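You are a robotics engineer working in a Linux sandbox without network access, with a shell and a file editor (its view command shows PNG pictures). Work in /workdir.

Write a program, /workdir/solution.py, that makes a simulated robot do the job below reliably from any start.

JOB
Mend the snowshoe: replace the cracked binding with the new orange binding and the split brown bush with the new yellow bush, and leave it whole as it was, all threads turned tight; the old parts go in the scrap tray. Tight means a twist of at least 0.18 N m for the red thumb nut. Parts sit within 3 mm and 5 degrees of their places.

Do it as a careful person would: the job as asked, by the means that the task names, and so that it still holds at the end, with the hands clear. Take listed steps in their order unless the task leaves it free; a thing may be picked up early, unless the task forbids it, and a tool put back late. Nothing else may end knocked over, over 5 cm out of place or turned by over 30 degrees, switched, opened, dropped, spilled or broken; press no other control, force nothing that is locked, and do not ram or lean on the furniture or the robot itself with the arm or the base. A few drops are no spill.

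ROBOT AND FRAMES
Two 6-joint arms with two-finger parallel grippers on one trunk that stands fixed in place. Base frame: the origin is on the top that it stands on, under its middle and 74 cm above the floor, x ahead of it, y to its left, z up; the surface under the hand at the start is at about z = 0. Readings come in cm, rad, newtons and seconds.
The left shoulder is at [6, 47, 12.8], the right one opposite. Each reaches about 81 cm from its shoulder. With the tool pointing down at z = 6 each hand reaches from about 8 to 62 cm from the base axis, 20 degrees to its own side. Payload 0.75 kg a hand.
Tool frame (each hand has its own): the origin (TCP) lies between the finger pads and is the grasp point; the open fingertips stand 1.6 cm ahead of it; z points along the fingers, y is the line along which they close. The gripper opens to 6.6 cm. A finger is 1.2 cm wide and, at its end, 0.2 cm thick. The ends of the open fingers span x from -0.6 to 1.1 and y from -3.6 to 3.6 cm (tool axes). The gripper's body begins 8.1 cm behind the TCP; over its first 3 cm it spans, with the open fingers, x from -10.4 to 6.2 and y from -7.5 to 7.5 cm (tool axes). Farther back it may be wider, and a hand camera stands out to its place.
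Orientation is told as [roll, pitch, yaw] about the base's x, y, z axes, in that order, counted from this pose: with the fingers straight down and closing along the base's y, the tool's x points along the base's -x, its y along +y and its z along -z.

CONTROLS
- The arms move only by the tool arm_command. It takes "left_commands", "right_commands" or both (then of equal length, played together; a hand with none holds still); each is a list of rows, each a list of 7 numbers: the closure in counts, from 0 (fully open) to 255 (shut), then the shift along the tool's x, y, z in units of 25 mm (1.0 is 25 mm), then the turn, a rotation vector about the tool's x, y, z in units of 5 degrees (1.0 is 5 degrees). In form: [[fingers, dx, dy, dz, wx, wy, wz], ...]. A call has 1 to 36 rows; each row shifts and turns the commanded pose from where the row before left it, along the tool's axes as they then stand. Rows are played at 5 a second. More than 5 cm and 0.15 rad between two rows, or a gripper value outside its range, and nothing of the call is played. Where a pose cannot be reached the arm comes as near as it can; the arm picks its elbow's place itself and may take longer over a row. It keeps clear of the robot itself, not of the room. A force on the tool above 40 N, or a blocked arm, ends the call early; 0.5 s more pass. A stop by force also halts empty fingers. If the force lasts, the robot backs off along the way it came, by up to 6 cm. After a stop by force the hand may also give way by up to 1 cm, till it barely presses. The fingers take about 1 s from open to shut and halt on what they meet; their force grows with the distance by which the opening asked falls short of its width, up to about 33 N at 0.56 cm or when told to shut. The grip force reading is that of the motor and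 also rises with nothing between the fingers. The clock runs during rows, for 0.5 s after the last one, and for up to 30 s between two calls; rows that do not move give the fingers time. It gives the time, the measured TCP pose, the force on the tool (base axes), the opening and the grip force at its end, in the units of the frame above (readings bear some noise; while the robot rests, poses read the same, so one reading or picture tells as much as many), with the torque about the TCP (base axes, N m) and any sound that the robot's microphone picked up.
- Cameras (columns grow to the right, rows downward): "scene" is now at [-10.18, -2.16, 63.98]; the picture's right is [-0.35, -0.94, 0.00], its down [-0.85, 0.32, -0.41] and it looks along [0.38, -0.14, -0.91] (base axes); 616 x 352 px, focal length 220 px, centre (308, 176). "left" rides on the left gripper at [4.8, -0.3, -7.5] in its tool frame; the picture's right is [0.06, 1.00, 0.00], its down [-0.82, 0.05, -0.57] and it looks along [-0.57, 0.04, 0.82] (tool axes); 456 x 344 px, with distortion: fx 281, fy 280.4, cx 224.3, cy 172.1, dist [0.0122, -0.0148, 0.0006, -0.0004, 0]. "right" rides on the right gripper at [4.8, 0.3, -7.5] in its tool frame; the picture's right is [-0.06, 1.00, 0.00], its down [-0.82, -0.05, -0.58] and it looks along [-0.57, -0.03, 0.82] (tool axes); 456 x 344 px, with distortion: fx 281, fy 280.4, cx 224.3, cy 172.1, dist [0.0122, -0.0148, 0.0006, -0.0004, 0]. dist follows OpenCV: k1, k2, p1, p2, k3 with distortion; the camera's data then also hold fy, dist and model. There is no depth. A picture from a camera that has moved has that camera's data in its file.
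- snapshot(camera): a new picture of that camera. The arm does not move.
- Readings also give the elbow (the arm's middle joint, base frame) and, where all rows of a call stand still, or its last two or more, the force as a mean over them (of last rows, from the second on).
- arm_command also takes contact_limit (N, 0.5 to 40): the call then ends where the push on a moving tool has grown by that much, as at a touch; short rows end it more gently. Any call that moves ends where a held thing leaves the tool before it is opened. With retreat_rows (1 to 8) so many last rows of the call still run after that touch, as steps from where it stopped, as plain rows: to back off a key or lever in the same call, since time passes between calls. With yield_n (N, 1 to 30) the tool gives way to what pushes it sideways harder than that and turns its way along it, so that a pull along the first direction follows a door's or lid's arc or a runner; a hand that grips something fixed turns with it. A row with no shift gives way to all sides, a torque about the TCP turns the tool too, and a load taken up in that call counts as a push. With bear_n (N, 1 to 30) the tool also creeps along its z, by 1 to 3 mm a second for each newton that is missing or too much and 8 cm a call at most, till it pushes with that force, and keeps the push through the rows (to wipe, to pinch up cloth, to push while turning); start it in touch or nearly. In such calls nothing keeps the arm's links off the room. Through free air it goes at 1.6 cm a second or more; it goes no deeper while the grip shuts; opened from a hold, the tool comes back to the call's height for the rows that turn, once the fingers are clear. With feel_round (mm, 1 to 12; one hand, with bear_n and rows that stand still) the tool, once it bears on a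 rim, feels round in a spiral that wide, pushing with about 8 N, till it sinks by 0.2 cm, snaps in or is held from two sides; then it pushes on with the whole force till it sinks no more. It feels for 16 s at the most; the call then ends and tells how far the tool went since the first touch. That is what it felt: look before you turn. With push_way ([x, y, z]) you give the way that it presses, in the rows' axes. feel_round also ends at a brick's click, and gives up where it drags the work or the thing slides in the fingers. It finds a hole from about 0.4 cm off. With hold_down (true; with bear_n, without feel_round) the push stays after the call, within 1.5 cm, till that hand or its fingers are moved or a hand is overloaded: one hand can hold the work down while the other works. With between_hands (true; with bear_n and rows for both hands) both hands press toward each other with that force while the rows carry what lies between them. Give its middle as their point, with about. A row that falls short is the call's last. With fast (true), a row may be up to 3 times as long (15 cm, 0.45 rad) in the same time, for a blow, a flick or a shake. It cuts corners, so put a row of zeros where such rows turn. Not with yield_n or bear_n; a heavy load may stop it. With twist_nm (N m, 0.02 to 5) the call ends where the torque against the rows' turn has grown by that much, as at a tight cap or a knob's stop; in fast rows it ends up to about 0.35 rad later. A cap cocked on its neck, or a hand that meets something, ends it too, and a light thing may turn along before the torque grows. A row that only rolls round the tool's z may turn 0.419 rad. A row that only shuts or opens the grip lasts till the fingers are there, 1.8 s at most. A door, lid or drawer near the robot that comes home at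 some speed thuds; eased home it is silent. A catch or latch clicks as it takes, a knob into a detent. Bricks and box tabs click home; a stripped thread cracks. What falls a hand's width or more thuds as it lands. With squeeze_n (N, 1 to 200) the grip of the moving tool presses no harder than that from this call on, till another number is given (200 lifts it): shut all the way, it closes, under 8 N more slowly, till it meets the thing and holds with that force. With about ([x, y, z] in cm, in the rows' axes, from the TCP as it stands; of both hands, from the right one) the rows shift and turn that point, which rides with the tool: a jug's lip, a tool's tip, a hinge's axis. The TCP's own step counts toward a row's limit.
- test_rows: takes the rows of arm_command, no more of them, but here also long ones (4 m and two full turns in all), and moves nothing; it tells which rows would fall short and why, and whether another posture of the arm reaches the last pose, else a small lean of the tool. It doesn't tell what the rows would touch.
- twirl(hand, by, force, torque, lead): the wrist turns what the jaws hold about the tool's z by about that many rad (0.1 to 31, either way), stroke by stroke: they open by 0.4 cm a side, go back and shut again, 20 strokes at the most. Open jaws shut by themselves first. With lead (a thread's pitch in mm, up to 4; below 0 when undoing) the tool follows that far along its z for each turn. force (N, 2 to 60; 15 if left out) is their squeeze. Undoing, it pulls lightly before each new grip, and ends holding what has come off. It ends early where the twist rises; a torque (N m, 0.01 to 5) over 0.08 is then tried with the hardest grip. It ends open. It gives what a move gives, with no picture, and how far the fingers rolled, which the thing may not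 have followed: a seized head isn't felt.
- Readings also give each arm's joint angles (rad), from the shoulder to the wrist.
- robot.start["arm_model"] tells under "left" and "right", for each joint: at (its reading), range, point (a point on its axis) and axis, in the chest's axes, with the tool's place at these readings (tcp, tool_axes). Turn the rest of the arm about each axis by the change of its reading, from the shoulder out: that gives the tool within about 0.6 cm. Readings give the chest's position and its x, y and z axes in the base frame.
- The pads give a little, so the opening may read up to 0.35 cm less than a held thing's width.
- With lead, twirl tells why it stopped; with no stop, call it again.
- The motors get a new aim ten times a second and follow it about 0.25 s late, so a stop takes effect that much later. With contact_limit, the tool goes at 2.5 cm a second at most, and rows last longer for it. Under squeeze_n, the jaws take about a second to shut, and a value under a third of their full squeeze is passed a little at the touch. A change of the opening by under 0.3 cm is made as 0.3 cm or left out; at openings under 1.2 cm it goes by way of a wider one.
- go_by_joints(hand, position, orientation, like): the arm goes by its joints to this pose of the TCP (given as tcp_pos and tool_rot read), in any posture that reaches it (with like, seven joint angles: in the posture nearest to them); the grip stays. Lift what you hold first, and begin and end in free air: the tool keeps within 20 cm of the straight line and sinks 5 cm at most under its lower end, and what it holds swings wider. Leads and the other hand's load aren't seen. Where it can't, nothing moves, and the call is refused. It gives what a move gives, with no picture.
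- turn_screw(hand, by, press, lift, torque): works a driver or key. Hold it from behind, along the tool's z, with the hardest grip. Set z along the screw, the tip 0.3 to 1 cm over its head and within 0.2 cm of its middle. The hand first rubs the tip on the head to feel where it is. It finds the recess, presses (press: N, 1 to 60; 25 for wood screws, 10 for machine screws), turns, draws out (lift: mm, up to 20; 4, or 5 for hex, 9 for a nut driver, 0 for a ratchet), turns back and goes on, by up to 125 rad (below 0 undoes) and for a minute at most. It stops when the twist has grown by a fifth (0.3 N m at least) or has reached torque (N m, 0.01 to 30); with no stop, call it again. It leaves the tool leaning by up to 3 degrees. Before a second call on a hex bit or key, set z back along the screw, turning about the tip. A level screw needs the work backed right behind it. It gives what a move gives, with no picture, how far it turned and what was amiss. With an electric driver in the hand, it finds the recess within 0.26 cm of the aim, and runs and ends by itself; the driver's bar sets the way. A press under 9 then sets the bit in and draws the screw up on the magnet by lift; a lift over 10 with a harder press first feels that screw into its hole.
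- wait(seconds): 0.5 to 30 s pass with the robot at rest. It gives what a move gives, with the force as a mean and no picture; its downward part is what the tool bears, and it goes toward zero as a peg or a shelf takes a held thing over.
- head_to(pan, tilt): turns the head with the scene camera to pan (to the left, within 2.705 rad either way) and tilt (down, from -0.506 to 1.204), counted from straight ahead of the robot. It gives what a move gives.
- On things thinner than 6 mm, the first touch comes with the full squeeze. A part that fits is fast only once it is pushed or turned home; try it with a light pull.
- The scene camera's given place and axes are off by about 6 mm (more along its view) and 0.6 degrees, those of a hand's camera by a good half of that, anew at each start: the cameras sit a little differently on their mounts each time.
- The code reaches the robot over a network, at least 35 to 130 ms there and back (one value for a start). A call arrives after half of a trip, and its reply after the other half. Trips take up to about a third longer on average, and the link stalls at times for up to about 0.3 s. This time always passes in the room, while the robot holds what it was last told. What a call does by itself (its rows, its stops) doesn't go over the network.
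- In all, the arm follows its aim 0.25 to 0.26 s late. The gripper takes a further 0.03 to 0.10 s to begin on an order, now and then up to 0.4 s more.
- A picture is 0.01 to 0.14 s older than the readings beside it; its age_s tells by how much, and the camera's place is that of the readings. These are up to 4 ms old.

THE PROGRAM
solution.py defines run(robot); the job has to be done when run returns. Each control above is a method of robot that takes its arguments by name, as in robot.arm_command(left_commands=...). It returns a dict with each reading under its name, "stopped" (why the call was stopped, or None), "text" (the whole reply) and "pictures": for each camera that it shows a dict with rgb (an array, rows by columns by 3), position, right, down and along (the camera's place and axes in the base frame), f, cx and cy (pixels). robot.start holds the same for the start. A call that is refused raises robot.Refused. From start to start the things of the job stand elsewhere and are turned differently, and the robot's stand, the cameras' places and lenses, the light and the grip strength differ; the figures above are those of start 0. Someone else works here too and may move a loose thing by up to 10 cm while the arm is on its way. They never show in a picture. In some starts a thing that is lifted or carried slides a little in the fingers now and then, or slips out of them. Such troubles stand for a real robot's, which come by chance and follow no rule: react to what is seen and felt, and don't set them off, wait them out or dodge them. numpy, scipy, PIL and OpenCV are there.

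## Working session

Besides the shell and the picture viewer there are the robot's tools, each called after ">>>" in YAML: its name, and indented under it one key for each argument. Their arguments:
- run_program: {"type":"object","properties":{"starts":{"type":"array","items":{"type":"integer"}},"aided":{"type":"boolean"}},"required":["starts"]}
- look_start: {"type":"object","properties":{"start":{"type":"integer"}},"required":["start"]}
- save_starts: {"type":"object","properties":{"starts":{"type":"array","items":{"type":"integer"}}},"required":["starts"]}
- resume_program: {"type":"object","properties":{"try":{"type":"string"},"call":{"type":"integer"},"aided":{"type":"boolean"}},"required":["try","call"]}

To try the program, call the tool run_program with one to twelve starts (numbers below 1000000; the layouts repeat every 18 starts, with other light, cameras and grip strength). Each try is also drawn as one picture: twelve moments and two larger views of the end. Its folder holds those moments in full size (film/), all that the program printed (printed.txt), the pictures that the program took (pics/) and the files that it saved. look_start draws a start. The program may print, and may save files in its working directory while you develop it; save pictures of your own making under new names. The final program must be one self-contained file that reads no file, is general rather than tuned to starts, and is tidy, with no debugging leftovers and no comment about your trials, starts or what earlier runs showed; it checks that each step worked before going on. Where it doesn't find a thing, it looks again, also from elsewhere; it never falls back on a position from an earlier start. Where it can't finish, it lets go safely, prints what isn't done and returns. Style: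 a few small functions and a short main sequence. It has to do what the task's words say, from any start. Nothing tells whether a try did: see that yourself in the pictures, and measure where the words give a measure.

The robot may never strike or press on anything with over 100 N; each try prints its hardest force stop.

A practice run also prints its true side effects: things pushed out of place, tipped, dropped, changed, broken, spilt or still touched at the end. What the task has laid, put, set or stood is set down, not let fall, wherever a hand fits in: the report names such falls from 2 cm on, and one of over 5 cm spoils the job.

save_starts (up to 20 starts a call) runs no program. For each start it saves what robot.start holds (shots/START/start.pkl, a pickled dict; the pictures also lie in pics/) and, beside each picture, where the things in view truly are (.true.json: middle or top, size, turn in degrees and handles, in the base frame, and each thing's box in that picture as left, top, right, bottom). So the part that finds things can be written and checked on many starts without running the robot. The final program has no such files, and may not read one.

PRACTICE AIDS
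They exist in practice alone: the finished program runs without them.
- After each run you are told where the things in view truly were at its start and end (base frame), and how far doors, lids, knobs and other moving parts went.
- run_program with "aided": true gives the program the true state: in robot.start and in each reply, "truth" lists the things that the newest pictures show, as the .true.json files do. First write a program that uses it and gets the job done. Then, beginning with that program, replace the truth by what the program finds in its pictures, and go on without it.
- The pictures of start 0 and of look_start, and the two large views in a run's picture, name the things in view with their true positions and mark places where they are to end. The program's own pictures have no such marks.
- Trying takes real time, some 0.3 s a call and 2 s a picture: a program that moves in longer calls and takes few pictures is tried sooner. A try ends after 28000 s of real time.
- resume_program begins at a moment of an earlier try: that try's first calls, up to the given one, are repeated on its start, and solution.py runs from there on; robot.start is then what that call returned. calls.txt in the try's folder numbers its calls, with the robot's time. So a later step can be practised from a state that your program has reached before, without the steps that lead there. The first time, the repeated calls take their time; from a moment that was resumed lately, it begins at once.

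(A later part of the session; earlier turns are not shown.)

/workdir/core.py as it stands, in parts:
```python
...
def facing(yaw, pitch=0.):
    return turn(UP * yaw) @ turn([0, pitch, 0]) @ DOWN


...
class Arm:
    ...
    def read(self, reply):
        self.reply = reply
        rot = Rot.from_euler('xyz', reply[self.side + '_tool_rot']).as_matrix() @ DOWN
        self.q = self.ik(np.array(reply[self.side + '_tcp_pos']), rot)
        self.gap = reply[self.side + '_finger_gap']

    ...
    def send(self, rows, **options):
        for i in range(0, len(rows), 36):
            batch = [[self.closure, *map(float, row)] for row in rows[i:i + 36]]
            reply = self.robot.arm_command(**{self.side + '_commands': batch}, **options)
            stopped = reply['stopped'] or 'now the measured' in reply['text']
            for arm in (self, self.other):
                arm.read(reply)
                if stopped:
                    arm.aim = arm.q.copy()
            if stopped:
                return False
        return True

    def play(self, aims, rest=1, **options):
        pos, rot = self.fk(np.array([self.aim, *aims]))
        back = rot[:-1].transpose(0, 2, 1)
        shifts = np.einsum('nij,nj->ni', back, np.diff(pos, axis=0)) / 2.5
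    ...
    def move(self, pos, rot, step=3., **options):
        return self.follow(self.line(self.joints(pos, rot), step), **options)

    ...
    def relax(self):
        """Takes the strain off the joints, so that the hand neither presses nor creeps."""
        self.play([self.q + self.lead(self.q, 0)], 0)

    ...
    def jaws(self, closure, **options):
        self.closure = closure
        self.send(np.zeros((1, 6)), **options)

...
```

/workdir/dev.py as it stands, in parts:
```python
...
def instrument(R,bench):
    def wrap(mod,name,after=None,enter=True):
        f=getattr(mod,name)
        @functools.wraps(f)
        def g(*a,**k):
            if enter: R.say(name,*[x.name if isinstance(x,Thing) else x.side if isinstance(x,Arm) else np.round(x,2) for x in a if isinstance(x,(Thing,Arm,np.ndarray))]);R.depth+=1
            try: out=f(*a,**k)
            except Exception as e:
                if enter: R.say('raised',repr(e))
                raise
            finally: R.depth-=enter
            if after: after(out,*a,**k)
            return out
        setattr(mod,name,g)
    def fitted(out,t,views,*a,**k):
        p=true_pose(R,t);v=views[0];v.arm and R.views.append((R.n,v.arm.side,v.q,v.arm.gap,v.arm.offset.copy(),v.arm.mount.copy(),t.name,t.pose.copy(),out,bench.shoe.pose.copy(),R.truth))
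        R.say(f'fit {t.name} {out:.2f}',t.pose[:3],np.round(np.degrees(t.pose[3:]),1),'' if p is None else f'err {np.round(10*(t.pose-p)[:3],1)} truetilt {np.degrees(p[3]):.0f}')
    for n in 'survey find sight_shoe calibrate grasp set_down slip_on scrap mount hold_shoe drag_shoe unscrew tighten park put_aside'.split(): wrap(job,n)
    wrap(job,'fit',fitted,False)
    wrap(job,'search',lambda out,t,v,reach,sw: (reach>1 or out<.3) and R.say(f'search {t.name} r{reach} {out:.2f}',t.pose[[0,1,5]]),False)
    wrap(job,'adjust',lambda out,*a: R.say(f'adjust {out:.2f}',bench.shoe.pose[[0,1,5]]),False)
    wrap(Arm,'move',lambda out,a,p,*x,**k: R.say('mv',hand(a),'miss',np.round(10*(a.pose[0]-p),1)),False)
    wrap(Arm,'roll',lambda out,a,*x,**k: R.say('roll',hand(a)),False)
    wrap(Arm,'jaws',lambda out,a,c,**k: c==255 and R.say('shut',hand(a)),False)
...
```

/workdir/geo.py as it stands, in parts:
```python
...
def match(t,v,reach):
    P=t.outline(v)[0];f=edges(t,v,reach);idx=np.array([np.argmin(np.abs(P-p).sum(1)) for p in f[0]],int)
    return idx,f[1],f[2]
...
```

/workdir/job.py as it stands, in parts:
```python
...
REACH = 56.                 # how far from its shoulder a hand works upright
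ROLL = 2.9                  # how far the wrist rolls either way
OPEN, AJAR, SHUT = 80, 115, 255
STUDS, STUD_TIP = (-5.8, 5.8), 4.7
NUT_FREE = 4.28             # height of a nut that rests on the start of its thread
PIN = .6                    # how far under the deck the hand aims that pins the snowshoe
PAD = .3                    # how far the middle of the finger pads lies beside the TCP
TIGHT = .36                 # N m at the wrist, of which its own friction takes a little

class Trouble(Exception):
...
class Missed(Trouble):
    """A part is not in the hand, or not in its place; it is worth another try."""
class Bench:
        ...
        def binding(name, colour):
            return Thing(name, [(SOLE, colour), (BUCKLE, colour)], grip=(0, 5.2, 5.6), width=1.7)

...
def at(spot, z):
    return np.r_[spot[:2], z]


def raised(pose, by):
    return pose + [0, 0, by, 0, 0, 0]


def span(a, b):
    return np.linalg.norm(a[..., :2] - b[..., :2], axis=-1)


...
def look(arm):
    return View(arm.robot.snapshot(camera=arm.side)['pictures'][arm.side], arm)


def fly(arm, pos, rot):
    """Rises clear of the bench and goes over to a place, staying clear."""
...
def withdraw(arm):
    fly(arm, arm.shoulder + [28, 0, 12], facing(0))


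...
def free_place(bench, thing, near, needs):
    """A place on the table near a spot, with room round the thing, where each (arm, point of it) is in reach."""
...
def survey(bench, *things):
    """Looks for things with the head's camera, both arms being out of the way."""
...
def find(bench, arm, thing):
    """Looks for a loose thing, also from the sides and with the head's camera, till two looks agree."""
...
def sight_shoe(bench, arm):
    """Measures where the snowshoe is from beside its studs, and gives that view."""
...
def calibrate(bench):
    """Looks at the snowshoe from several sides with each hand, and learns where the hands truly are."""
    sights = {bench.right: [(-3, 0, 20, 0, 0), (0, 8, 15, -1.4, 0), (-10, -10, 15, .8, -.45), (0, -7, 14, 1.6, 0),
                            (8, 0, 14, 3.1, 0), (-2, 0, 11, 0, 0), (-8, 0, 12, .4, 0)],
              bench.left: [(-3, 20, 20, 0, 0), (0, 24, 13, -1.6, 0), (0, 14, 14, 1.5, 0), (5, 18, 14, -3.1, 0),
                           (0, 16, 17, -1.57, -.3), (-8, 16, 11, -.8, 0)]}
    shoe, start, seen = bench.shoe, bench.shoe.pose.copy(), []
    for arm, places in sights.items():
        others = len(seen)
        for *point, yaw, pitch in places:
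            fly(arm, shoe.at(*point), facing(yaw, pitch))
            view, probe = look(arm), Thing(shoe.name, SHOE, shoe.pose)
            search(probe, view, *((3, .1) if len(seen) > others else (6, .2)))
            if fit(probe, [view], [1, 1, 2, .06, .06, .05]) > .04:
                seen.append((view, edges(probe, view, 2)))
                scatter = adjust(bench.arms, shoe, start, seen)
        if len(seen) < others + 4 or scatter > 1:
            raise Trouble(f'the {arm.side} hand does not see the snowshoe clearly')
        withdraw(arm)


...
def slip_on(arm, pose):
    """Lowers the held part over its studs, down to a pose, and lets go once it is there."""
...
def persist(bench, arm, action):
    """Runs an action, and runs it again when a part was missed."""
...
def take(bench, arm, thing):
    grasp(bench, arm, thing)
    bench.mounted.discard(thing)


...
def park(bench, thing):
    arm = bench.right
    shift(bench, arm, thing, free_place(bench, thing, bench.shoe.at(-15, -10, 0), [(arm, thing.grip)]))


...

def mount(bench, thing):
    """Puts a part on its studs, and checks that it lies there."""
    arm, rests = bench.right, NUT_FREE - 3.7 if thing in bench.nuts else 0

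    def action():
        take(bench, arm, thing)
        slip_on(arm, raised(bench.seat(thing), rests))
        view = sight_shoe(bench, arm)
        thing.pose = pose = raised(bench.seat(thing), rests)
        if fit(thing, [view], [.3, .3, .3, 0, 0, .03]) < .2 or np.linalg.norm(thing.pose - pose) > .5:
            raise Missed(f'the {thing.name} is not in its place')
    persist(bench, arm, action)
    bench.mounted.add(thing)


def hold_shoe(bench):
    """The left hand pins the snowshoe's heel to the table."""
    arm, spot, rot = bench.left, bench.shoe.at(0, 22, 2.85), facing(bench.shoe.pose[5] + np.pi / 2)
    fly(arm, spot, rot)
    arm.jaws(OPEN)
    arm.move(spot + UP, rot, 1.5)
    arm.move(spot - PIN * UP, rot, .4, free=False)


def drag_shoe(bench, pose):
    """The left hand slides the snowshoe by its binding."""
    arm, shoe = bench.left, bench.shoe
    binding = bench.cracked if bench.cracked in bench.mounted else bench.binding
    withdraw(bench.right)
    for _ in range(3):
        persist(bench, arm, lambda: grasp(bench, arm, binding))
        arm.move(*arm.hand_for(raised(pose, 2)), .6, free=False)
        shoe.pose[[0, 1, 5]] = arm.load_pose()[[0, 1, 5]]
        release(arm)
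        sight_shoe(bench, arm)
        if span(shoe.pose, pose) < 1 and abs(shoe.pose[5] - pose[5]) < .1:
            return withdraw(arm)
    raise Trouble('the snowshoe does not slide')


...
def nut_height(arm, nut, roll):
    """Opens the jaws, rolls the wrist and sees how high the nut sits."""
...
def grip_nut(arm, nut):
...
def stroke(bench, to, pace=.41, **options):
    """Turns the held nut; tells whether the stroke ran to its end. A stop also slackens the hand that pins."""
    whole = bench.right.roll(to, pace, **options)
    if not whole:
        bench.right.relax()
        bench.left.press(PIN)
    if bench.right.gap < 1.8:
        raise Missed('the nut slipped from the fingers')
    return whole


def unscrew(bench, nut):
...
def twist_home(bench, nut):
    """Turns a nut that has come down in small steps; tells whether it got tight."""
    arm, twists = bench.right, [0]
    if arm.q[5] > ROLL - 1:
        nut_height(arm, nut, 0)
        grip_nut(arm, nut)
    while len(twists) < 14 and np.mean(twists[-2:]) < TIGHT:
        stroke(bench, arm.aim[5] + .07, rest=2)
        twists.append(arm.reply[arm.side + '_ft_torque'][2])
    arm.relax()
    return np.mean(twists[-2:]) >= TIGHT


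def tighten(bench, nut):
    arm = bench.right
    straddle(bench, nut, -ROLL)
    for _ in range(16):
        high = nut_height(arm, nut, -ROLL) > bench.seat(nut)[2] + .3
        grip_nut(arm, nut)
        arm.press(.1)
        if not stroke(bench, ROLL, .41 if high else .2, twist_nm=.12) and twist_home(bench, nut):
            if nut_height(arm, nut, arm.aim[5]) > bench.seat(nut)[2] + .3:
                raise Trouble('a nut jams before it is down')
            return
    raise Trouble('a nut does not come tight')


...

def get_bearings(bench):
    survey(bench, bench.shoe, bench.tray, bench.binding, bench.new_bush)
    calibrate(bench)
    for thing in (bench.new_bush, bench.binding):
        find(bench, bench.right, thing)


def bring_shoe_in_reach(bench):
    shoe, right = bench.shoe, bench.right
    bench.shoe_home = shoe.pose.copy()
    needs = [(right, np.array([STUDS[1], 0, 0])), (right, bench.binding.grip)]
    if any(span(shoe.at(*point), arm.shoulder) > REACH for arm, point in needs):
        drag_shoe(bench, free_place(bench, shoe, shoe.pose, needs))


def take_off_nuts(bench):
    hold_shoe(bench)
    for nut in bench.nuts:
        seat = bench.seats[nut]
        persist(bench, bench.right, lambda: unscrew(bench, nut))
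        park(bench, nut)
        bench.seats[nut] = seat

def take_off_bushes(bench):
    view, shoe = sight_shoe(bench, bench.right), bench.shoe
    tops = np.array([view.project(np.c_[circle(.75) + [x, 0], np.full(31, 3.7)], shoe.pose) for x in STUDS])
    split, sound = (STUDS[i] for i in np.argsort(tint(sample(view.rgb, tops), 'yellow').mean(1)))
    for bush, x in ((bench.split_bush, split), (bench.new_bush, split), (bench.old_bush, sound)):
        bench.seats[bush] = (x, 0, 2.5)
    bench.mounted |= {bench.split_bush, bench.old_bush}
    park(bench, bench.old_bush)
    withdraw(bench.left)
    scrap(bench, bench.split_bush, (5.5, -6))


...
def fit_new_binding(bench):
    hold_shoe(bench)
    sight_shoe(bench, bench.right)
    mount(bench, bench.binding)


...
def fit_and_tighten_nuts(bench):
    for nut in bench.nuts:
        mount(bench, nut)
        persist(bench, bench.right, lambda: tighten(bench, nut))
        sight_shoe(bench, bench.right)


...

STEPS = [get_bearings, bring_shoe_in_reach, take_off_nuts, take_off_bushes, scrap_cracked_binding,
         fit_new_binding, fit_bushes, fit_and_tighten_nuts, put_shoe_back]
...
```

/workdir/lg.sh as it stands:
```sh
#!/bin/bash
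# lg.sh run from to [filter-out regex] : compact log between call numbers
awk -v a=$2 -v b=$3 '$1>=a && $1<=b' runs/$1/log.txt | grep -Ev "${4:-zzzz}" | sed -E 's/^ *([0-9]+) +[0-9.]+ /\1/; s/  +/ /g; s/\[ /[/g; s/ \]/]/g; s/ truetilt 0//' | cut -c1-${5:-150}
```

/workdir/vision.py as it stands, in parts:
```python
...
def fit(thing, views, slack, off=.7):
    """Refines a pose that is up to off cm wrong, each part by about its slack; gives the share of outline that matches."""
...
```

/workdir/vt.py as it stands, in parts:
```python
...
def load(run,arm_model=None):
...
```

View /workdir/runs/021_start1/film.png

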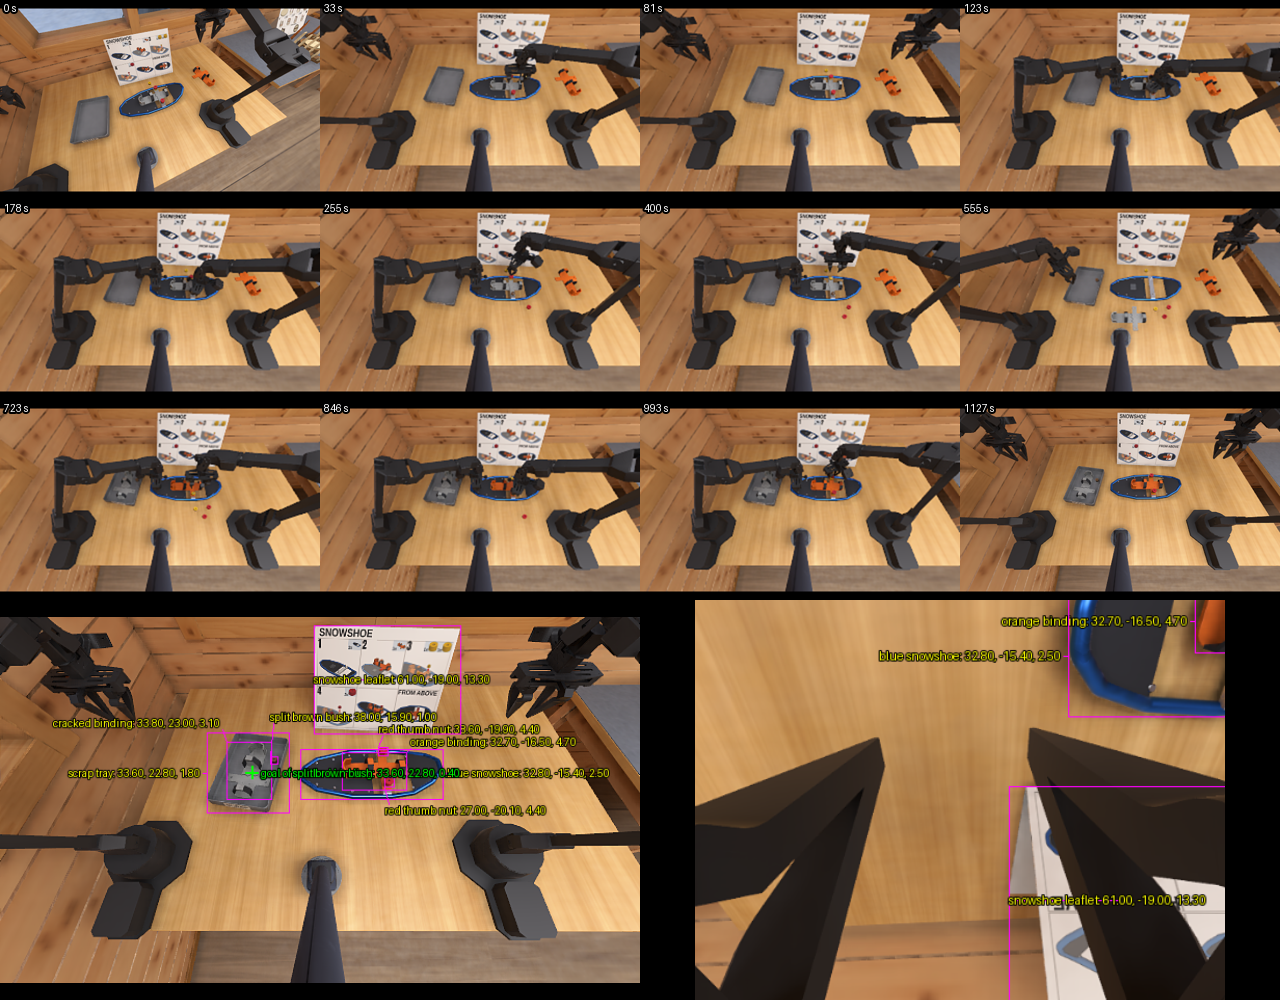

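```bash
cd /workdir && cat > tw.py <<'E'
import pickle,sys,glob,numpy as np
for d in sorted(glob.glob(f'runs/{sys.argv[1]}*')):
    log,_=pickle.load(open(d+'/log.pkl','rb'));on=0
    for n,name,k,r in log:
        if 'torque grew' in r['text']: on=1;row=[]
        if on and 'truth' in r:
            tr=r['truth'];tr=tr if isinstance(tr,list) else tr['things']
            if name=='snapshot':
                print(d[5:],' '.join(row));on=0;continue
            p=np.array(r['right_tcp_pos'][:2]);nut=min((t for t in tr if 'nut' in t['name']),key=lambda t:np.linalg.norm(t['centre'][:2]-p))
            b=[t for t in tr if 'orange' in t['name']][0]
            row.append(f"{nut['yaw']-b['yaw']-90:.0f}°/{r['right_ft_torque'][2]:.2f}/{r['right_finger_gap']:.2f}")
E
python3 tw.py 021
```

```text
021_start1 44°/-0.23/2.30 44°/-0.22/2.30 44°/-0.12/2.30 42°/0.33/2.30 38°/0.29/2.30 35°/0.39/2.30 32°/0.41/2.31 32°/-0.18/2.31 32°/0.03/3.60
021_start1 23°/-0.21/2.41 23°/-0.12/2.41 23°/-0.11/2.41 21°/0.25/2.41 17°/0.28/2.40 17°/0.14/2.33 17°/0.08/2.28 17°/0.29/2.26 15°/0.35/2.24 13°/0.33/2.24 11°/0.40/2.26 11°/-0.14/2.26 11°/0.02/3.66
021_start17 19°/-0.15/2.44 19°/-0.11/2.44 20°/-0.10/2.44 18°/0.36/2.44 14°/0.40/2.44 14°/-0.12/2.44 14°/0.01/3.63
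021_start17 16°/-0.11/2.33 16°/-0.05/2.33 16°/-0.03/2.33 13°/0.25/2.33 9°/0.28/2.33 6°/0.44/2.33 5°/-0.04/2.33 5°/-0.02/3.63
021_start3 27°/-0.24/2.30 27°/-0.18/2.30 27°/-0.15/2.30 25°/0.24/2.30 21°/0.28/2.30 18°/0.33/2.30 15°/0.36/2.30 12°/0.34/2.30 9°/0.44/2.30 9°/-0.28/2.30 9°/-0.05/3.61
021_start3 43°/-0.27/2.49 44°/-0.21/2.49 44°/-0.17/2.49 42°/0.27/2.49 38°/0.29/2.49 38°/0.30/2.46 38°/0.20/2.41 38°/0.14/2.38 38°/0.10/2.32 37°/0.33/2.30 34°/0.37/2.30 30°/0.42/2.30 30°/-0.22/2.30 30°/-0.02/3.61
021_start4 26°/-0.15/2.35 26°/-0.14/2.35 26°/-0.04/2.35 24°/0.37/2.35 20°/0.52/2.35 20°/-0.16/2.35 20°/-0.10/3.65
021_start4 11°/-0.23/2.30 12°/-0.19/2.30 12°/-0.22/2.30 10°/0.29/2.30 7°/0.37/2.30 3°/0.37/2.30 3°/-0.23/2.30 3°/0.06/3.60
```

```bash
cd /workdir && cat > shares.py <<'E'
import re,sys,glob,collections,numpy as np
S=collections.defaultdict(list)
for pat in sys.argv[1:]:
  for d in sorted(glob.glob(f'runs/{pat}*')):
    stack={}
    for l in open(d+'/log.txt'):
        m=re.match(r'\s*(\d+) +[\d.]+ ( *)(.*)',l)
        if not m: continue
        dep,x=len(m[2]),m[3]
        if re.match('(survey|find|sight_shoe|calibrate|grasp|set_down|slip_on|scrap|mount|unscrew|tighten)',x): stack[dep]=x.split()[0]
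        f=re.match(r'(fit|search) (.*?) (r\S+ )?([\d.]+) \[',x)
        if f: S[f[1],f[2],stack.get(dep-2,'')].append((float(f[4]),d[5:].replace('_start','/')+':'+m[1]))
for k,v in sorted(S.items()):
    v.sort();print(*k,len(v),'med %.2f'%v[len(v)//2][0],'low',*[f'{a:.2f}@{b}' for a,b in v[:3]])
E
python3 shares.py 021;  ./lg.sh 021_start1 321 340 'shut' 130 | cut -c1-125
```

```text
fit cracked binding find 2 med 0.46 low 0.45@021/17:262 0.46@021/1:272
fit cracked binding grasp 2 med 0.33 low 0.33@021/17:266 0.33@021/1:276
fit new bush find 10 med 0.91 low 0.78@021/17:35 0.78@021/4:289 0.80@021/4:35
fit new bush grasp 5 med 0.76 low 0.00@021/1:327 0.73@021/1:338 0.76@021/17:317
fit new bush mount 4 med 0.67 low 0.62@021/17:334 0.62@021/3:338 0.67@021/4:311
fit new bush slip_on 8 med 0.58 low 0.33@021/17:327 0.44@021/4:299 0.51@021/17:323
fit nut find 8 med 0.98 low 0.96@021/3:460 0.98@021/1:473 0.98@021/3:364
fit nut grasp 8 med 1.00 low 0.96@021/4:440 0.98@021/17:363 0.98@021/3:368
fit nut mount 8 med 0.98 low 0.91@021/3:385 0.93@021/17:380 0.93@021/4:365
fit nut slip_on 16 med 0.73 low 0.71@021/17:369 0.71@021/1:488 0.71@021/3:374
fit nut tighten 64 med 0.93 low 0.71@021/3:535 0.82@021/17:516 0.82@021/1:547
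fit nut unscrew 72 med 0.96 low 0.82@021/3:108 0.82@021/3:66 0.82@021/3:80
fit orange binding find 9 med 0.60 low 0.54@021/1:37 0.55@021/3:284 0.58@021/17:37
fit orange binding grasp 4 med 0.35 low 0.31@021/1:304 0.32@021/4:268 0.35@021/17:293
fit orange binding mount 4 med 0.57 low 0.56@021/17:311 0.56@021/4:287 0.57@021/3:311
fit orange binding slip_on 10 med 0.27 low 0.25@021/3:304 0.26@021/17:304 0.26@021/3:300
fit scrap tray find 17 med 0.43 low 0.38@021/4:214 0.41@021/1:250 0.41@021/3:274
fit snowshoe calibrate 52 med 0.24 low 0.10@021/17:21 0.11@021/1:16 0.12@021/17:16
fit snowshoe sight_shoe 76 med 0.26 low 0.22@021/4:365 0.23@021/3:53 0.23@021/4:287
fit sound bush find 4 med 0.89 low 0.78@021/17:336 0.82@021/3:340 0.89@021/4:313
fit sound bush grasp 4 med 0.91 low 0.82@021/17:340 0.91@021/1:364 0.91@021/4:317
fit sound bush mount 4 med 0.31 low 0.24@021/17:357 0.24@021/4:342 0.31@021/1:382
fit sound bush slip_on 10 med 0.51 low 0.47@021/17:346 0.47@021/3:351 0.49@021/17:350
fit split bush find 2 med 1.00 low 0.93@021/1:232 1.00@021/17:222
fit split bush grasp 2 med 0.89 low 0.87@021/17:226 0.89@021/1:236
search cracked binding find 2 med 0.95 low 0.93@021/1:272 0.95@021/17:262
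search new bush find 11 med 1.00 low 0.00@021/1:332 1.00@021/17:313 1.00@021/17:35
search new bush survey 4 med 1.00 low 0.96@021/3:4 1.00@021/17:4 1.00@021/1:4
search nut find 8 med 1.00 low 1.00@021/17:359 1.00@021/17:444 1.00@021/1:384
search orange binding find 9 med 0.81 low 0.74@021/4:37 0.76@021/4:264 0.81@021/17:289
search orange binding survey 4 med 0.91 low 0.83@021/1:4 0.90@021/3:4 0.91@021/4:4
search scrap tray find 17 med 0.59 low 0.50@021/17:220 0.52@021/4:214 0.57@021/1:230
search scrap tray survey 4 med 1.00 low 0.69@021/3:4 1.00@021/17:4 1.00@021/1:4
search snowshoe calibrate 52 med 0.48 low 0.19@021/17:16 0.19@021/1:16 0.19@021/3:16
search snowshoe survey 4 med 0.95 low 0.83@021/17:4 0.87@021/3:4 0.95@021/1:4
search sound bush find 4 med 1.00 low 1.00@021/17:336 1.00@021/1:360 1.00@021/3:340
search split bush find 2 med 1.00 low 0.99@021/17:222 1.00@021/1:232
321 fit snowshoe 0.26 [32.02 -20.05 0.05] [0. 0. -0.8] err [3. -2.5 0.5]
321 fit orange binding 0.59 [32.02 -19.95 1.94] [0. 0. -0.8] err [3.8 -2.5 -0.6]
321 ===== 6 fit_bushes
321 mount new bush
321 grasp right new bush
321 find right new bush
322 mv r [40.86 -22.35 14.95] tilt[-0.5 0.3] q5=-0.01 e=[0 1 -10 -1 3 -1] Fz=-5.4 Tz=-0.02 gap=6.6 miss [0.1 -0.4 -0.5]
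323 search new bush r2.5 1.00 [46.65 -18.36 0.]
323 fit new bush 0.98 [46.52 -18.27 0.1] [0. 0. 0.] err [3.2 -1.7 1.]
324 mv r [46.2 -18.17 11.04] tilt[-0.1 -0.5] q5=-2.53 e=[0 0 -6 0 0 -3] Fz=-3.9 Tz=-0.07 gap=6.6 miss [-0.1 1. 0.4]
326 mv r [46.18 -18.28 3.45] tilt[-0. 0.4] q5=-2.54 e=[-1 4 3 0 -1 6] Fz=5.2 Tz=0.07 gap=4.51 miss [-0.4 -0.2 -0.5]
327 fit new bush 0.00 [46.52 -18.27 0.1] [0. 0. 180.] err [-14.8 -99.7 1.]
327 raised Missed('the new bush is not under the hand')
327 put_aside right
328 grasp right new bush
328 find right new bush
329 mv r [46.23 -18.2 11.07] tilt[0.2 0.5] q5=-2.53 e=[-2 -39 -9 1 5 3] Fz=-8.3 Tz=-0.01 gap=4.51 miss [0.5 0.8 0.7]
330 mv r [40.81 -22.58 14.9] tilt[-0. -0.3] q5=-0.01 e=[-1 -33 3 -1 4 5] Fz=0.7 Tz=0.05 gap=4.51 miss [0. -2.6 -1.]
332 search new bush r2.5 0.00 [47.2 -19.42 3.14]
332 search new bush r14 1.00 [48.42 -8.52 3.14]
332 fit new bush 0.93 [48.34 -8.57 0.08] [0. 0. 180.] err [3.4 -2.7 0.8]
333 mv r [43.17 -13.34 14.73] tilt[-0.1 0.2] q5=-0.01 e=[3 3 -16 1 9 5] Fz=-6.8 Tz=0.03 gap=6.6 miss [0.1 -0.6 -2.7]
334 search new bush r2.5 1.00 [48.27 -8.49 3.14]
334 fit new bush 0.98 [48.32 -8.63 0.02] [0. 0. 180.] err [3.2 -3.3 0.2]
335 mv r [48.02 -8.42 10.88] tilt[-0.1 -0.3] q5=-2.41 e=[1 -6 5 -2 -4 -3] Fz=-6.3 Tz=-0.06 gap=6.6 miss [0. 2.1 -1.2]
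337 mv r [48.21 -8.53 3.41] tilt[0.3 -0.] q5=-2.41 e=[-2 -1 13 4 -6 -3] Fz=5.3 Tz=0.01 gap=4.51 miss [1.9 1.1 -0.1]
338 fit new bush 0.73 [48.41 -8.59 0.02] [0. 0. 180.] err [4.1 -2.9 0.2]
339 mv r [48. -8.64 1.81] tilt[-0.1 0.] q5=-2.41 e=[-2 5 1 2 -1 -3] Fz=5.2 Tz=-0.02 gap=4.51 miss [-1.1 -0.5 -1.1]
340 mv r [48.06 -8.72 1.88] tilt[-0.1 -0.3] q5=-2.41 e=[-2 3 -11 -2 3 2] Fz=-0.7 Tz=0.03 gap=4.51 miss [-0.5 -1.3 -0.4]
```

```bash
cd /workdir && grep -il "side effect" runs/018_start3/* 2>/dev/null; ls runs/018_start3; cat > ed.py <<'E'
class Ed:
    def __init__(s,f): s.f=f; s.s=open(f).read()
    def sub(s,a,b):
        assert s.s.count(a)>=1,a
        s.s=s.s.replace(a,b)
    def block(s,start,end,new):
        a=s.s.index(start);b=s.s.index(end,a) if end else len(s.s);s.s=s.s[:a]+new+s.s[b:]
    def save(s): open(s.f,'w').write(s.s)
E
python3 - <<'E'
from ed import Ed
e=Ed('job.py')
e.sub("TIGHT = .36 ","TIGHT = .38 ")
e.block("def mount(","def drag_shoe(",'''def mount(bench, thing):
    """Puts a part on its studs, and checks that it lies there."""
    arm, rests = bench.right, NUT_FREE - 3.7 if thing in bench.nuts else 0

    def action():
        pin_shoe(bench)
        take(bench, arm, thing)
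        pose = raised(bench.seat(thing), rests)
        slip_on(arm, pose)
        fly(arm, arm.pose[0] + 5 * UP, arm.pose[1])
        if fit(thing, [look(arm)], [.3, .3, .3, 0, 0, .03]) < .2 or np.linalg.norm((thing.pose - pose) / [2, 2, 1, 1, 1, 1]) > .4:
            raise Missed(f'the {thing.name} is not in its place')
    persist(bench, arm, action)
    bench.mounted.add(thing)


def pin_shoe(bench):
    """Has the snowshoe in the right hand's reach and view, with the left hand pinning its heel; gives that view."""
    shoe, left, right = bench.shoe, bench.left, bench.right
    needs = [(right, np.array([STUDS[1], 0, 0])), (right, bench.binding.grip)]
    for _ in range(5):
        if any(span(shoe.at(*point), arm.shoulder) > REACH + 1 for arm, point in needs):
            drag_shoe(bench, free_place(bench, shoe, shoe.pose, needs))
        spot, rot = shoe.at(0, 22, 2.85), facing(shoe.pose[5] + np.pi / 2)
        if np.linalg.norm(left.pose[0] - spot) > 1.5:
            fly(left, spot, rot)
            left.jaws(OPEN)
            left.move(spot + UP, rot, 1.5)
            left.move(spot - PIN * UP, rot, .4, free=False)
        view = sight_shoe(bench, right)
        if np.linalg.norm(left.pose[0] - shoe.at(0, 22, 2.85)) < 1.5:
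            return view
    raise Trouble('the snowshoe does not stay under the left hand')


''')
e.sub('''    arm = bench.right
    sight_shoe(bench, arm)
    spot, rot = over_nut''','''    arm = bench.right
    pin_shoe(bench)
    spot, rot = over_nut''')
e.sub("        bench.right.relax()\n","")
e.block("    arm, twists = bench.right, [0]","def tighten(",'''    arm, twists = bench.right, [0, 0]
    if arm.q[5] > ROLL - 1.1:
        nut_height(arm, nut, 0)
        grip_nut(arm, nut)
    for _ in range(15):
        stroke(bench, arm.aim[5] + .07, rest=3)
        twists.append(arm.reply[arm.side + '_ft_torque'][2])
        if np.mean(twists[-3:]) >= TIGHT:
            return True
    return False


''')
e.block("def get_bearings(","def take_off_bushes(",'''def get_bearings(bench):
    for _ in range(3):
        survey(bench, bench.shoe, bench.tray, bench.binding, bench.new_bush)
        if calibrate(bench):
            break
    else:
        raise Trouble('the hands do not see the snowshoe clearly')
    bench.shoe_home = bench.shoe.pose.copy()
    for thing in (bench.new_bush, bench.binding):
        find(bench, bench.right, thing)


def take_off_nuts(bench):
    for nut in bench.nuts:
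        seat = bench.seats[nut]
        persist(bench, bench.right, lambda: unscrew(bench, nut))
        park(bench, nut)
        bench.seats[nut] = seat


''')
e.sub("view, shoe = sight_shoe(bench, bench.right), bench.shoe","view, shoe = pin_shoe(bench), bench.shoe")
e.sub('''    hold_shoe(bench)
    sight_shoe(bench, bench.right)
    mount(bench, bench.binding)''','''    mount(bench, bench.binding)''')
e.sub('''lambda: tighten(bench, nut))
        sight_shoe(bench, bench.right)
''','''lambda: tighten(bench, nut))
''')
e.sub('''    withdraw(bench.left)
    if span(bench.shoe.pose''','''    withdraw(bench.left)
    sight_shoe(bench, bench.right)
    if span(bench.shoe.pose''')
e.sub("get_bearings, bring_shoe_in_reach, take_off_nuts","get_bearings, take_off_nuts")
e.sub('''            raise Trouble(f'the {arm.side} hand does not see the snowshoe clearly')
        withdraw(arm)
''','''            return False
        withdraw(arm)
    before = shoe.pose.copy()
    sight_shoe(bench, bench.right)
    return span(shoe.pose, before) < .5
''')
e.sub("and learns where the hands truly are.","and learns where the hands truly are; tells if all agrees.")
e.save()
e=Ed('dev.py');e.sub('hold_shoe','pin_shoe');e.save()
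E
python3 -c "import dev"
```

```text
calls.txt
ck0.pkl
ck1.pkl
ck2.pkl
ck3.pkl
ck4.pkl
ck5.pkl
film
film.png
log.pkl
log.txt
pics
printed.txt
solution.py
```

>>> run_program:
  starts: [0,2,5,6,7,8,9,10]
  aided: true

```text
start 0: the program ran to its end; ended at 1054 s after 576 calls; force stops 0; side effects: none; picture: runs/022_start0/film.png
truly, at the start (base frame, cm): orange binding middle [28.1, -45.4, 2.7], turned -144.0 degrees; yellow bush middle [42.8, -9.5, 3.1], turned -90.0 degrees; new yellow bush middle [20.3, -21.4, 0.6], turned -33.0 degrees; red thumb nut middle [42.8, -9.5, 4.4], turned -90.0 degrees; red thumb nut middle [31.2, -9.5, 4.4], turned -90.0 degrees; cracked binding middle [37.0, -6.0, 4.7], turned -90.0 degrees; split brown bush middle [31.2, -9.5, 3.1], turned -90.0 degrees; scrap tray top [46.1, 32.9, 0.4], turned -98.0 degrees; blue snowshoe middle [37.0, -4.9, 2.5], turned -90.0 degrees; scrap tray middle [46.1, 32.9, 1.8], turned -98.0 degrees; snowshoe leaflet middle [63.0, -14.6, 13.3], turned -76.0 degrees
truly, at the end (base frame, cm): orange binding middle [38.4, -6.2, 4.7], turned -88.0 degrees; red thumb nut middle [44.2, -9.7, 4.4], turned 13.0 degrees; red thumb nut middle [32.6, -10.0, 4.4], turned 24.0 degrees; cracked binding middle [46.9, 32.7, 3.1], turned 172.0 degrees; split brown bush middle [51.4, 26.0, 1.0], turned 173.0 degrees; scrap tray top [46.3, 32.8, 0.4], turned -98.0 degrees; scrap tray middle [46.3, 32.8, 1.8], turned -98.0 degrees
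done 572 1045.6 0@0 1@39 2@186 3@249 4@288 5@317 6@367 7@566

start 2: the program ran to its end; ended at 1038 s after 570 calls; force stops 0; side effects: none; picture: runs/022_start2/film.png
truly, at the start (base frame, cm): orange binding middle [26.5, -58.2, 2.7], turned -52.0 degrees; yellow bush middle [42.8, -19.5, 3.1], turned -90.0 degrees; new yellow bush middle [22.4, -24.6, 0.6], turned -171.0 degrees; red thumb nut middle [42.8, -19.5, 4.4], turned -90.0 degrees; red thumb nut middle [31.2, -19.5, 4.4], turned -90.0 degrees; cracked binding middle [37.0, -16.0, 4.7], turned -90.0 degrees; split brown bush middle [31.2, -19.5, 3.1], turned -90.0 degrees; scrap tray top [31.0, 22.2, 0.4], turned -83.0 degrees; blue snowshoe middle [37.0, -14.9, 2.5], turned -90.0 degrees; scrap tray middle [31.0, 22.2, 1.8], turned -83.0 degrees; snowshoe leaflet middle [63.5, -15.1, 13.3], turned -95.0 degrees
truly, at the end (base frame, cm): orange binding middle [37.6, -16.5, 4.7], turned -90.0 degrees; red thumb nut middle [43.3, -19.9, 4.4], turned 0.0 degrees; red thumb nut middle [31.7, -20.0, 4.4], turned 15.0 degrees; cracked binding middle [31.2, 22.3, 3.1], turned -173.0 degrees; split brown bush middle [37.4, 16.8, 1.0], turned -174.0 degrees; scrap tray top [31.0, 22.2, 0.4], turned -83.0 degrees; scrap tray middle [31.0, 22.2, 1.8], turned -83.0 degrees; blue snowshoe middle [37.5, -15.3, 2.5], turned -90.0 degrees
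Trying again: the new bush is not under the hand.
done 566 1031.0 0@0 1@39 2@184 3@243 4@280 5@309 6@374 7@560

start 5: the program ran to its end; ended at 1051 s after 576 calls; force stops 0; side effects: none; picture: runs/022_start5/film.png
truly, at the start (base frame, cm): orange binding middle [30.1, -40.8, 2.7], turned 22.0 degrees; yellow bush middle [42.8, -9.5, 3.1], turned -90.0 degrees; new yellow bush middle [20.1, -9.9, 0.6], turned -170.0 degrees; red thumb nut middle [42.8, -9.5, 4.4], turned -90.0 degrees; red thumb nut middle [31.2, -9.5, 4.4], turned -90.0 degrees; cracked binding middle [37.0, -6.0, 4.7], turned -90.0 degrees; split brown bush middle [31.2, -9.5, 3.1], turned -90.0 degrees; scrap tray top [36.1, 32.3, 0.4], turned -82.0 degrees; blue snowshoe middle [37.0, -4.9, 2.5], turned -90.0 degrees; scrap tray middle [36.1, 32.3, 1.8], turned -82.0 degrees; snowshoe leaflet middle [65.7, 5.8, 13.3], turned -93.0 degrees
truly, at the end (base frame, cm): orange binding middle [37.5, -6.4, 4.7], turned -90.0 degrees; red thumb nut middle [43.3, -9.9, 4.4], turned 22.0 degrees; red thumb nut middle [31.7, -9.9, 4.4], turned 42.0 degrees; cracked binding middle [36.2, 32.6, 3.1], turned -173.0 degrees; split brown bush middle [42.5, 27.0, 1.0], turned -171.0 degrees; scrap tray top [36.1, 32.3, 0.4], turned -82.0 degrees; scrap tray middle [36.1, 32.3, 1.8], turned -82.0 degrees
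Trying again: the nut is not under the hand.
done 572 1043.4 0@0 1@41 2@192 3@252 4@290 5@320 6@371 7@566

start 6: the program ran to its end; ended at 1138 s after 660 calls; force stops 0; side effects: none; picture: runs/022_start6/film.png
truly, at the start (base frame, cm): orange binding middle [40.2, -52.9, 2.7], turned 40.0 degrees; yellow bush middle [42.8, -19.5, 3.1], turned -90.0 degrees; new yellow bush middle [11.0, -30.5, 0.6], turned -154.0 degrees; red thumb nut middle [42.8, -19.5, 4.4], turned -90.0 degrees; red thumb nut middle [31.2, -19.5, 4.4], turned -90.0 degrees; cracked binding middle [37.0, -16.0, 4.7], turned -90.0 degrees; split brown bush middle [31.2, -19.5, 3.1], turned -90.0 degrees; scrap tray top [33.6, 22.6, 0.4], turned -94.0 degrees; scrap tray middle [33.6, 22.6, 1.8], turned -94.0 degrees; blue snowshoe middle [37.0, -14.9, 2.5], turned -90.0 degrees
truly, at the end (base frame, cm): orange binding middle [37.9, -16.1, 4.7], turned -89.0 degrees; red thumb nut middle [43.7, -19.6, 4.4], turned 17.0 degrees; red thumb nut middle [32.1, -19.8, 4.4], turned 3.0 degrees; cracked binding middle [33.8, 22.6, 3.1], turned 176.0 degrees; split brown bush middle [38.5, 16.0, 1.0], turned 176.0 degrees; scrap tray top [33.7, 22.5, 0.4], turned -94.0 degrees; scrap tray middle [33.7, 22.5, 1.8], turned -94.0 degrees; blue snowshoe middle [37.8, -15.1, 2.5], turned -89.0 degrees
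Trying again: the nut does not go over the studs.
done 656 1130.9 0@0 1@41 2@187 3@245 4@284 5@313 6@375 7@650

start 7: the program ran to its end; ended at 1302 s after 733 calls; force stops 0; side effects: none; picture: runs/022_start7/film.png
truly, at the start (base frame, cm): orange binding middle [40.0, -33.0, 2.7], turned 41.0 degrees; yellow bush middle [42.8, 0.5, 3.1], turned -90.0 degrees; new yellow bush middle [14.4, -13.7, 0.6], turned -123.0 degrees; red thumb nut middle [42.8, 0.5, 4.4], turned -90.0 degrees; red thumb nut middle [31.2, 0.5, 4.4], turned -90.0 degrees; cracked binding middle [37.0, 4.0, 4.7], turned -90.0 degrees; split brown bush middle [31.2, 0.5, 3.1], turned -90.0 degrees; scrap tray top [33.2, 39.0, 0.4], turned -89.0 degrees; blue snowshoe middle [37.0, 5.1, 2.5], turned -90.0 degrees; scrap tray middle [33.2, 39.0, 1.8], turned -89.0 degrees; snowshoe leaflet middle [66.9, 2.9, 13.3], turned -94.0 degrees
truly, at the end (base frame, cm): orange binding middle [36.7, 4.0, 4.7], turned -90.0 degrees; yellow bush middle [42.5, 0.6, 3.1], turned -112.0 degrees; new yellow bush middle [30.9, 0.5, 3.1], turned 175.0 degrees; red thumb nut middle [42.6, 0.6, 4.4], turned -2.0 degrees; red thumb nut middle [31.0, 0.5, 4.4], turned 18.0 degrees; cracked binding middle [33.4, 39.2, 3.1], turned -179.0 degrees; split brown bush middle [38.8, 33.0, 1.0], turned -179.0 degrees; scrap tray top [33.2, 39.0, 0.4], turned -89.0 degrees; scrap tray middle [33.2, 39.0, 1.8], turned -89.0 degrees
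Trying again: the jaws did not shut on the sound bush.
Trying again: the sound bush does not go over the studs.
done 729 1297.5 0@0 1@39 2@204 3@273 4@311 5@340 6@510 7@704

start 8: the program ran to its end; ended at 1715 s after 1044 calls; force stops 0; side effects: none; picture: runs/022_start8/film.png
truly, at the start (base frame, cm): orange binding middle [28.2, -47.7, 2.7], turned -71.0 degrees; yellow bush middle [37.8, -14.5, 3.1], turned -90.0 degrees; new yellow bush middle [13.8, -14.8, 0.6], turned 54.0 degrees; red thumb nut middle [37.8, -14.5, 4.4], turned -90.0 degrees; red thumb nut middle [26.2, -14.5, 4.4], turned -90.0 degrees; cracked binding middle [32.0, -11.0, 4.7], turned -90.0 degrees; scrap tray top [31.8, 30.1, 0.4], turned -97.0 degrees; scrap tray middle [31.8, 30.1, 1.8], turned -97.0 degrees; blue snowshoe middle [32.0, -9.9, 2.5], turned -90.0 degrees; snowshoe leaflet middle [62.0, -6.9, 13.3], turned -86.0 degrees
truly, at the end (base frame, cm): orange binding middle [31.9, -11.6, 4.7], turned -91.0 degrees; red thumb nut middle [37.5, -15.3, 4.4], turned 24.0 degrees; red thumb nut middle [25.9, -15.0, 4.4], turned -16.0 degrees; cracked binding middle [31.8, 30.1, 3.1], turned 173.0 degrees; split brown bush middle [36.3, 23.2, 1.0], turned 173.0 degrees; scrap tray top [31.8, 30.1, 0.4], turned -97.0 degrees; scrap tray middle [31.8, 30.1, 1.8], turned -97.0 degrees; blue snowshoe middle [31.9, -10.5, 2.5], turned -92.0 degrees
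Trying again: the nut does not go over the studs.
Trying again: the nut does not go over the studs.
Trying again: the nut does not go over the studs.
Trying again: the nut does not go over the studs.
done 1040 1707.1 0@0 1@39 2@180 3@239 4@277 5@308 6@444 7@1034

start 9: the program ran to its end; ended at 1160 s after 591 calls; force stops 0; side effects: none; picture: runs/022_start9/film.png
truly, at the start (base frame, cm): orange binding middle [31.0, -46.6, 2.7], turned 175.0 degrees; yellow bush middle [37.8, -14.5, 3.1], turned -90.0 degrees; new yellow bush middle [17.4, -23.7, 0.6], turned -115.0 degrees; red thumb nut middle [37.8, -14.5, 4.4], turned -90.0 degrees; red thumb nut middle [26.2, -14.5, 4.4], turned -90.0 degrees; cracked binding middle [32.0, -11.0, 4.7], turned -90.0 degrees; split brown bush middle [26.2, -14.5, 3.1], turned -90.0 degrees; scrap tray top [35.1, 28.9, 0.4], turned -88.0 degrees; blue snowshoe middle [32.0, -9.9, 2.5], turned -90.0 degrees; scrap tray middle [35.1, 28.9, 1.8], turned -88.0 degrees; snowshoe leaflet middle [64.2, -1.7, 13.3], turned -88.0 degrees
truly, at the end (base frame, cm): orange binding middle [32.3, -12.0, 4.7], turned -91.0 degrees; red thumb nut middle [38.0, -15.5, 4.4], turned -1.0 degrees; red thumb nut middle [26.4, -15.5, 4.4], turned -2.0 degrees; cracked binding middle [35.1, 29.0, 3.1], turned -179.0 degrees; split brown bush middle [40.7, 22.8, 1.0], turned -177.0 degrees; scrap tray top [35.1, 28.9, 0.4], turned -88.0 degrees; scrap tray middle [35.1, 28.9, 1.8], turned -88.0 degrees; blue snowshoe middle [32.2, -10.9, 2.5], turned -90.0 degrees
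Trying again: the new bush is not under the hand.
done 587 1152.1 0@0 1@39 2@194 3@252 4@289 5@318 6@389 7@581

start 10: the program ran to its end; ended at 1180 s after 622 calls; force stops 0; side effects: none; picture: runs/022_start10/film.png
truly, at the start (base frame, cm): orange binding middle [23.2, -31.9, 2.7], turned -169.0 degrees; yellow bush middle [42.8, 0.5, 3.1], turned -90.0 degrees; new yellow bush middle [16.4, -11.8, 0.6], turned -88.0 degrees; red thumb nut middle [42.8, 0.5, 4.4], turned -90.0 degrees; red thumb nut middle [31.2, 0.5, 4.4], turned -90.0 degrees; cracked binding middle [37.0, 4.0, 4.7], turned -90.0 degrees; split brown bush middle [31.2, 0.5, 3.1], turned -90.0 degrees; scrap tray top [35.6, 43.1, 0.4], turned -94.0 degrees; blue snowshoe middle [37.0, 5.1, 2.5], turned -90.0 degrees; scrap tray middle [35.6, 43.1, 1.8], turned -94.0 degrees; snowshoe leaflet middle [65.7, 0.4, 13.3], turned -100.0 degrees
truly, at the end (base frame, cm): orange binding middle [37.0, 3.8, 4.7], turned -90.0 degrees; yellow bush middle [42.8, 0.3, 3.1], turned -95.0 degrees; new yellow bush middle [31.2, 0.2, 3.1], turned -117.0 degrees; red thumb nut middle [42.8, 0.3, 4.4], turned 19.0 degrees; red thumb nut middle [31.2, 0.3, 4.4], turned -11.0 degrees; cracked binding middle [35.1, 44.6, 3.1], turned -160.0 degrees; split brown bush middle [40.6, 36.6, 1.0], turned 177.0 degrees; scrap tray top [35.6, 43.1, 0.4], turned -94.0 degrees; scrap tray middle [35.6, 43.1, 1.8], turned -94.0 degrees
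done 618 1174.4 0@0 1@39 2@211 3@270 4@307 5@346 6@399 7@593
```

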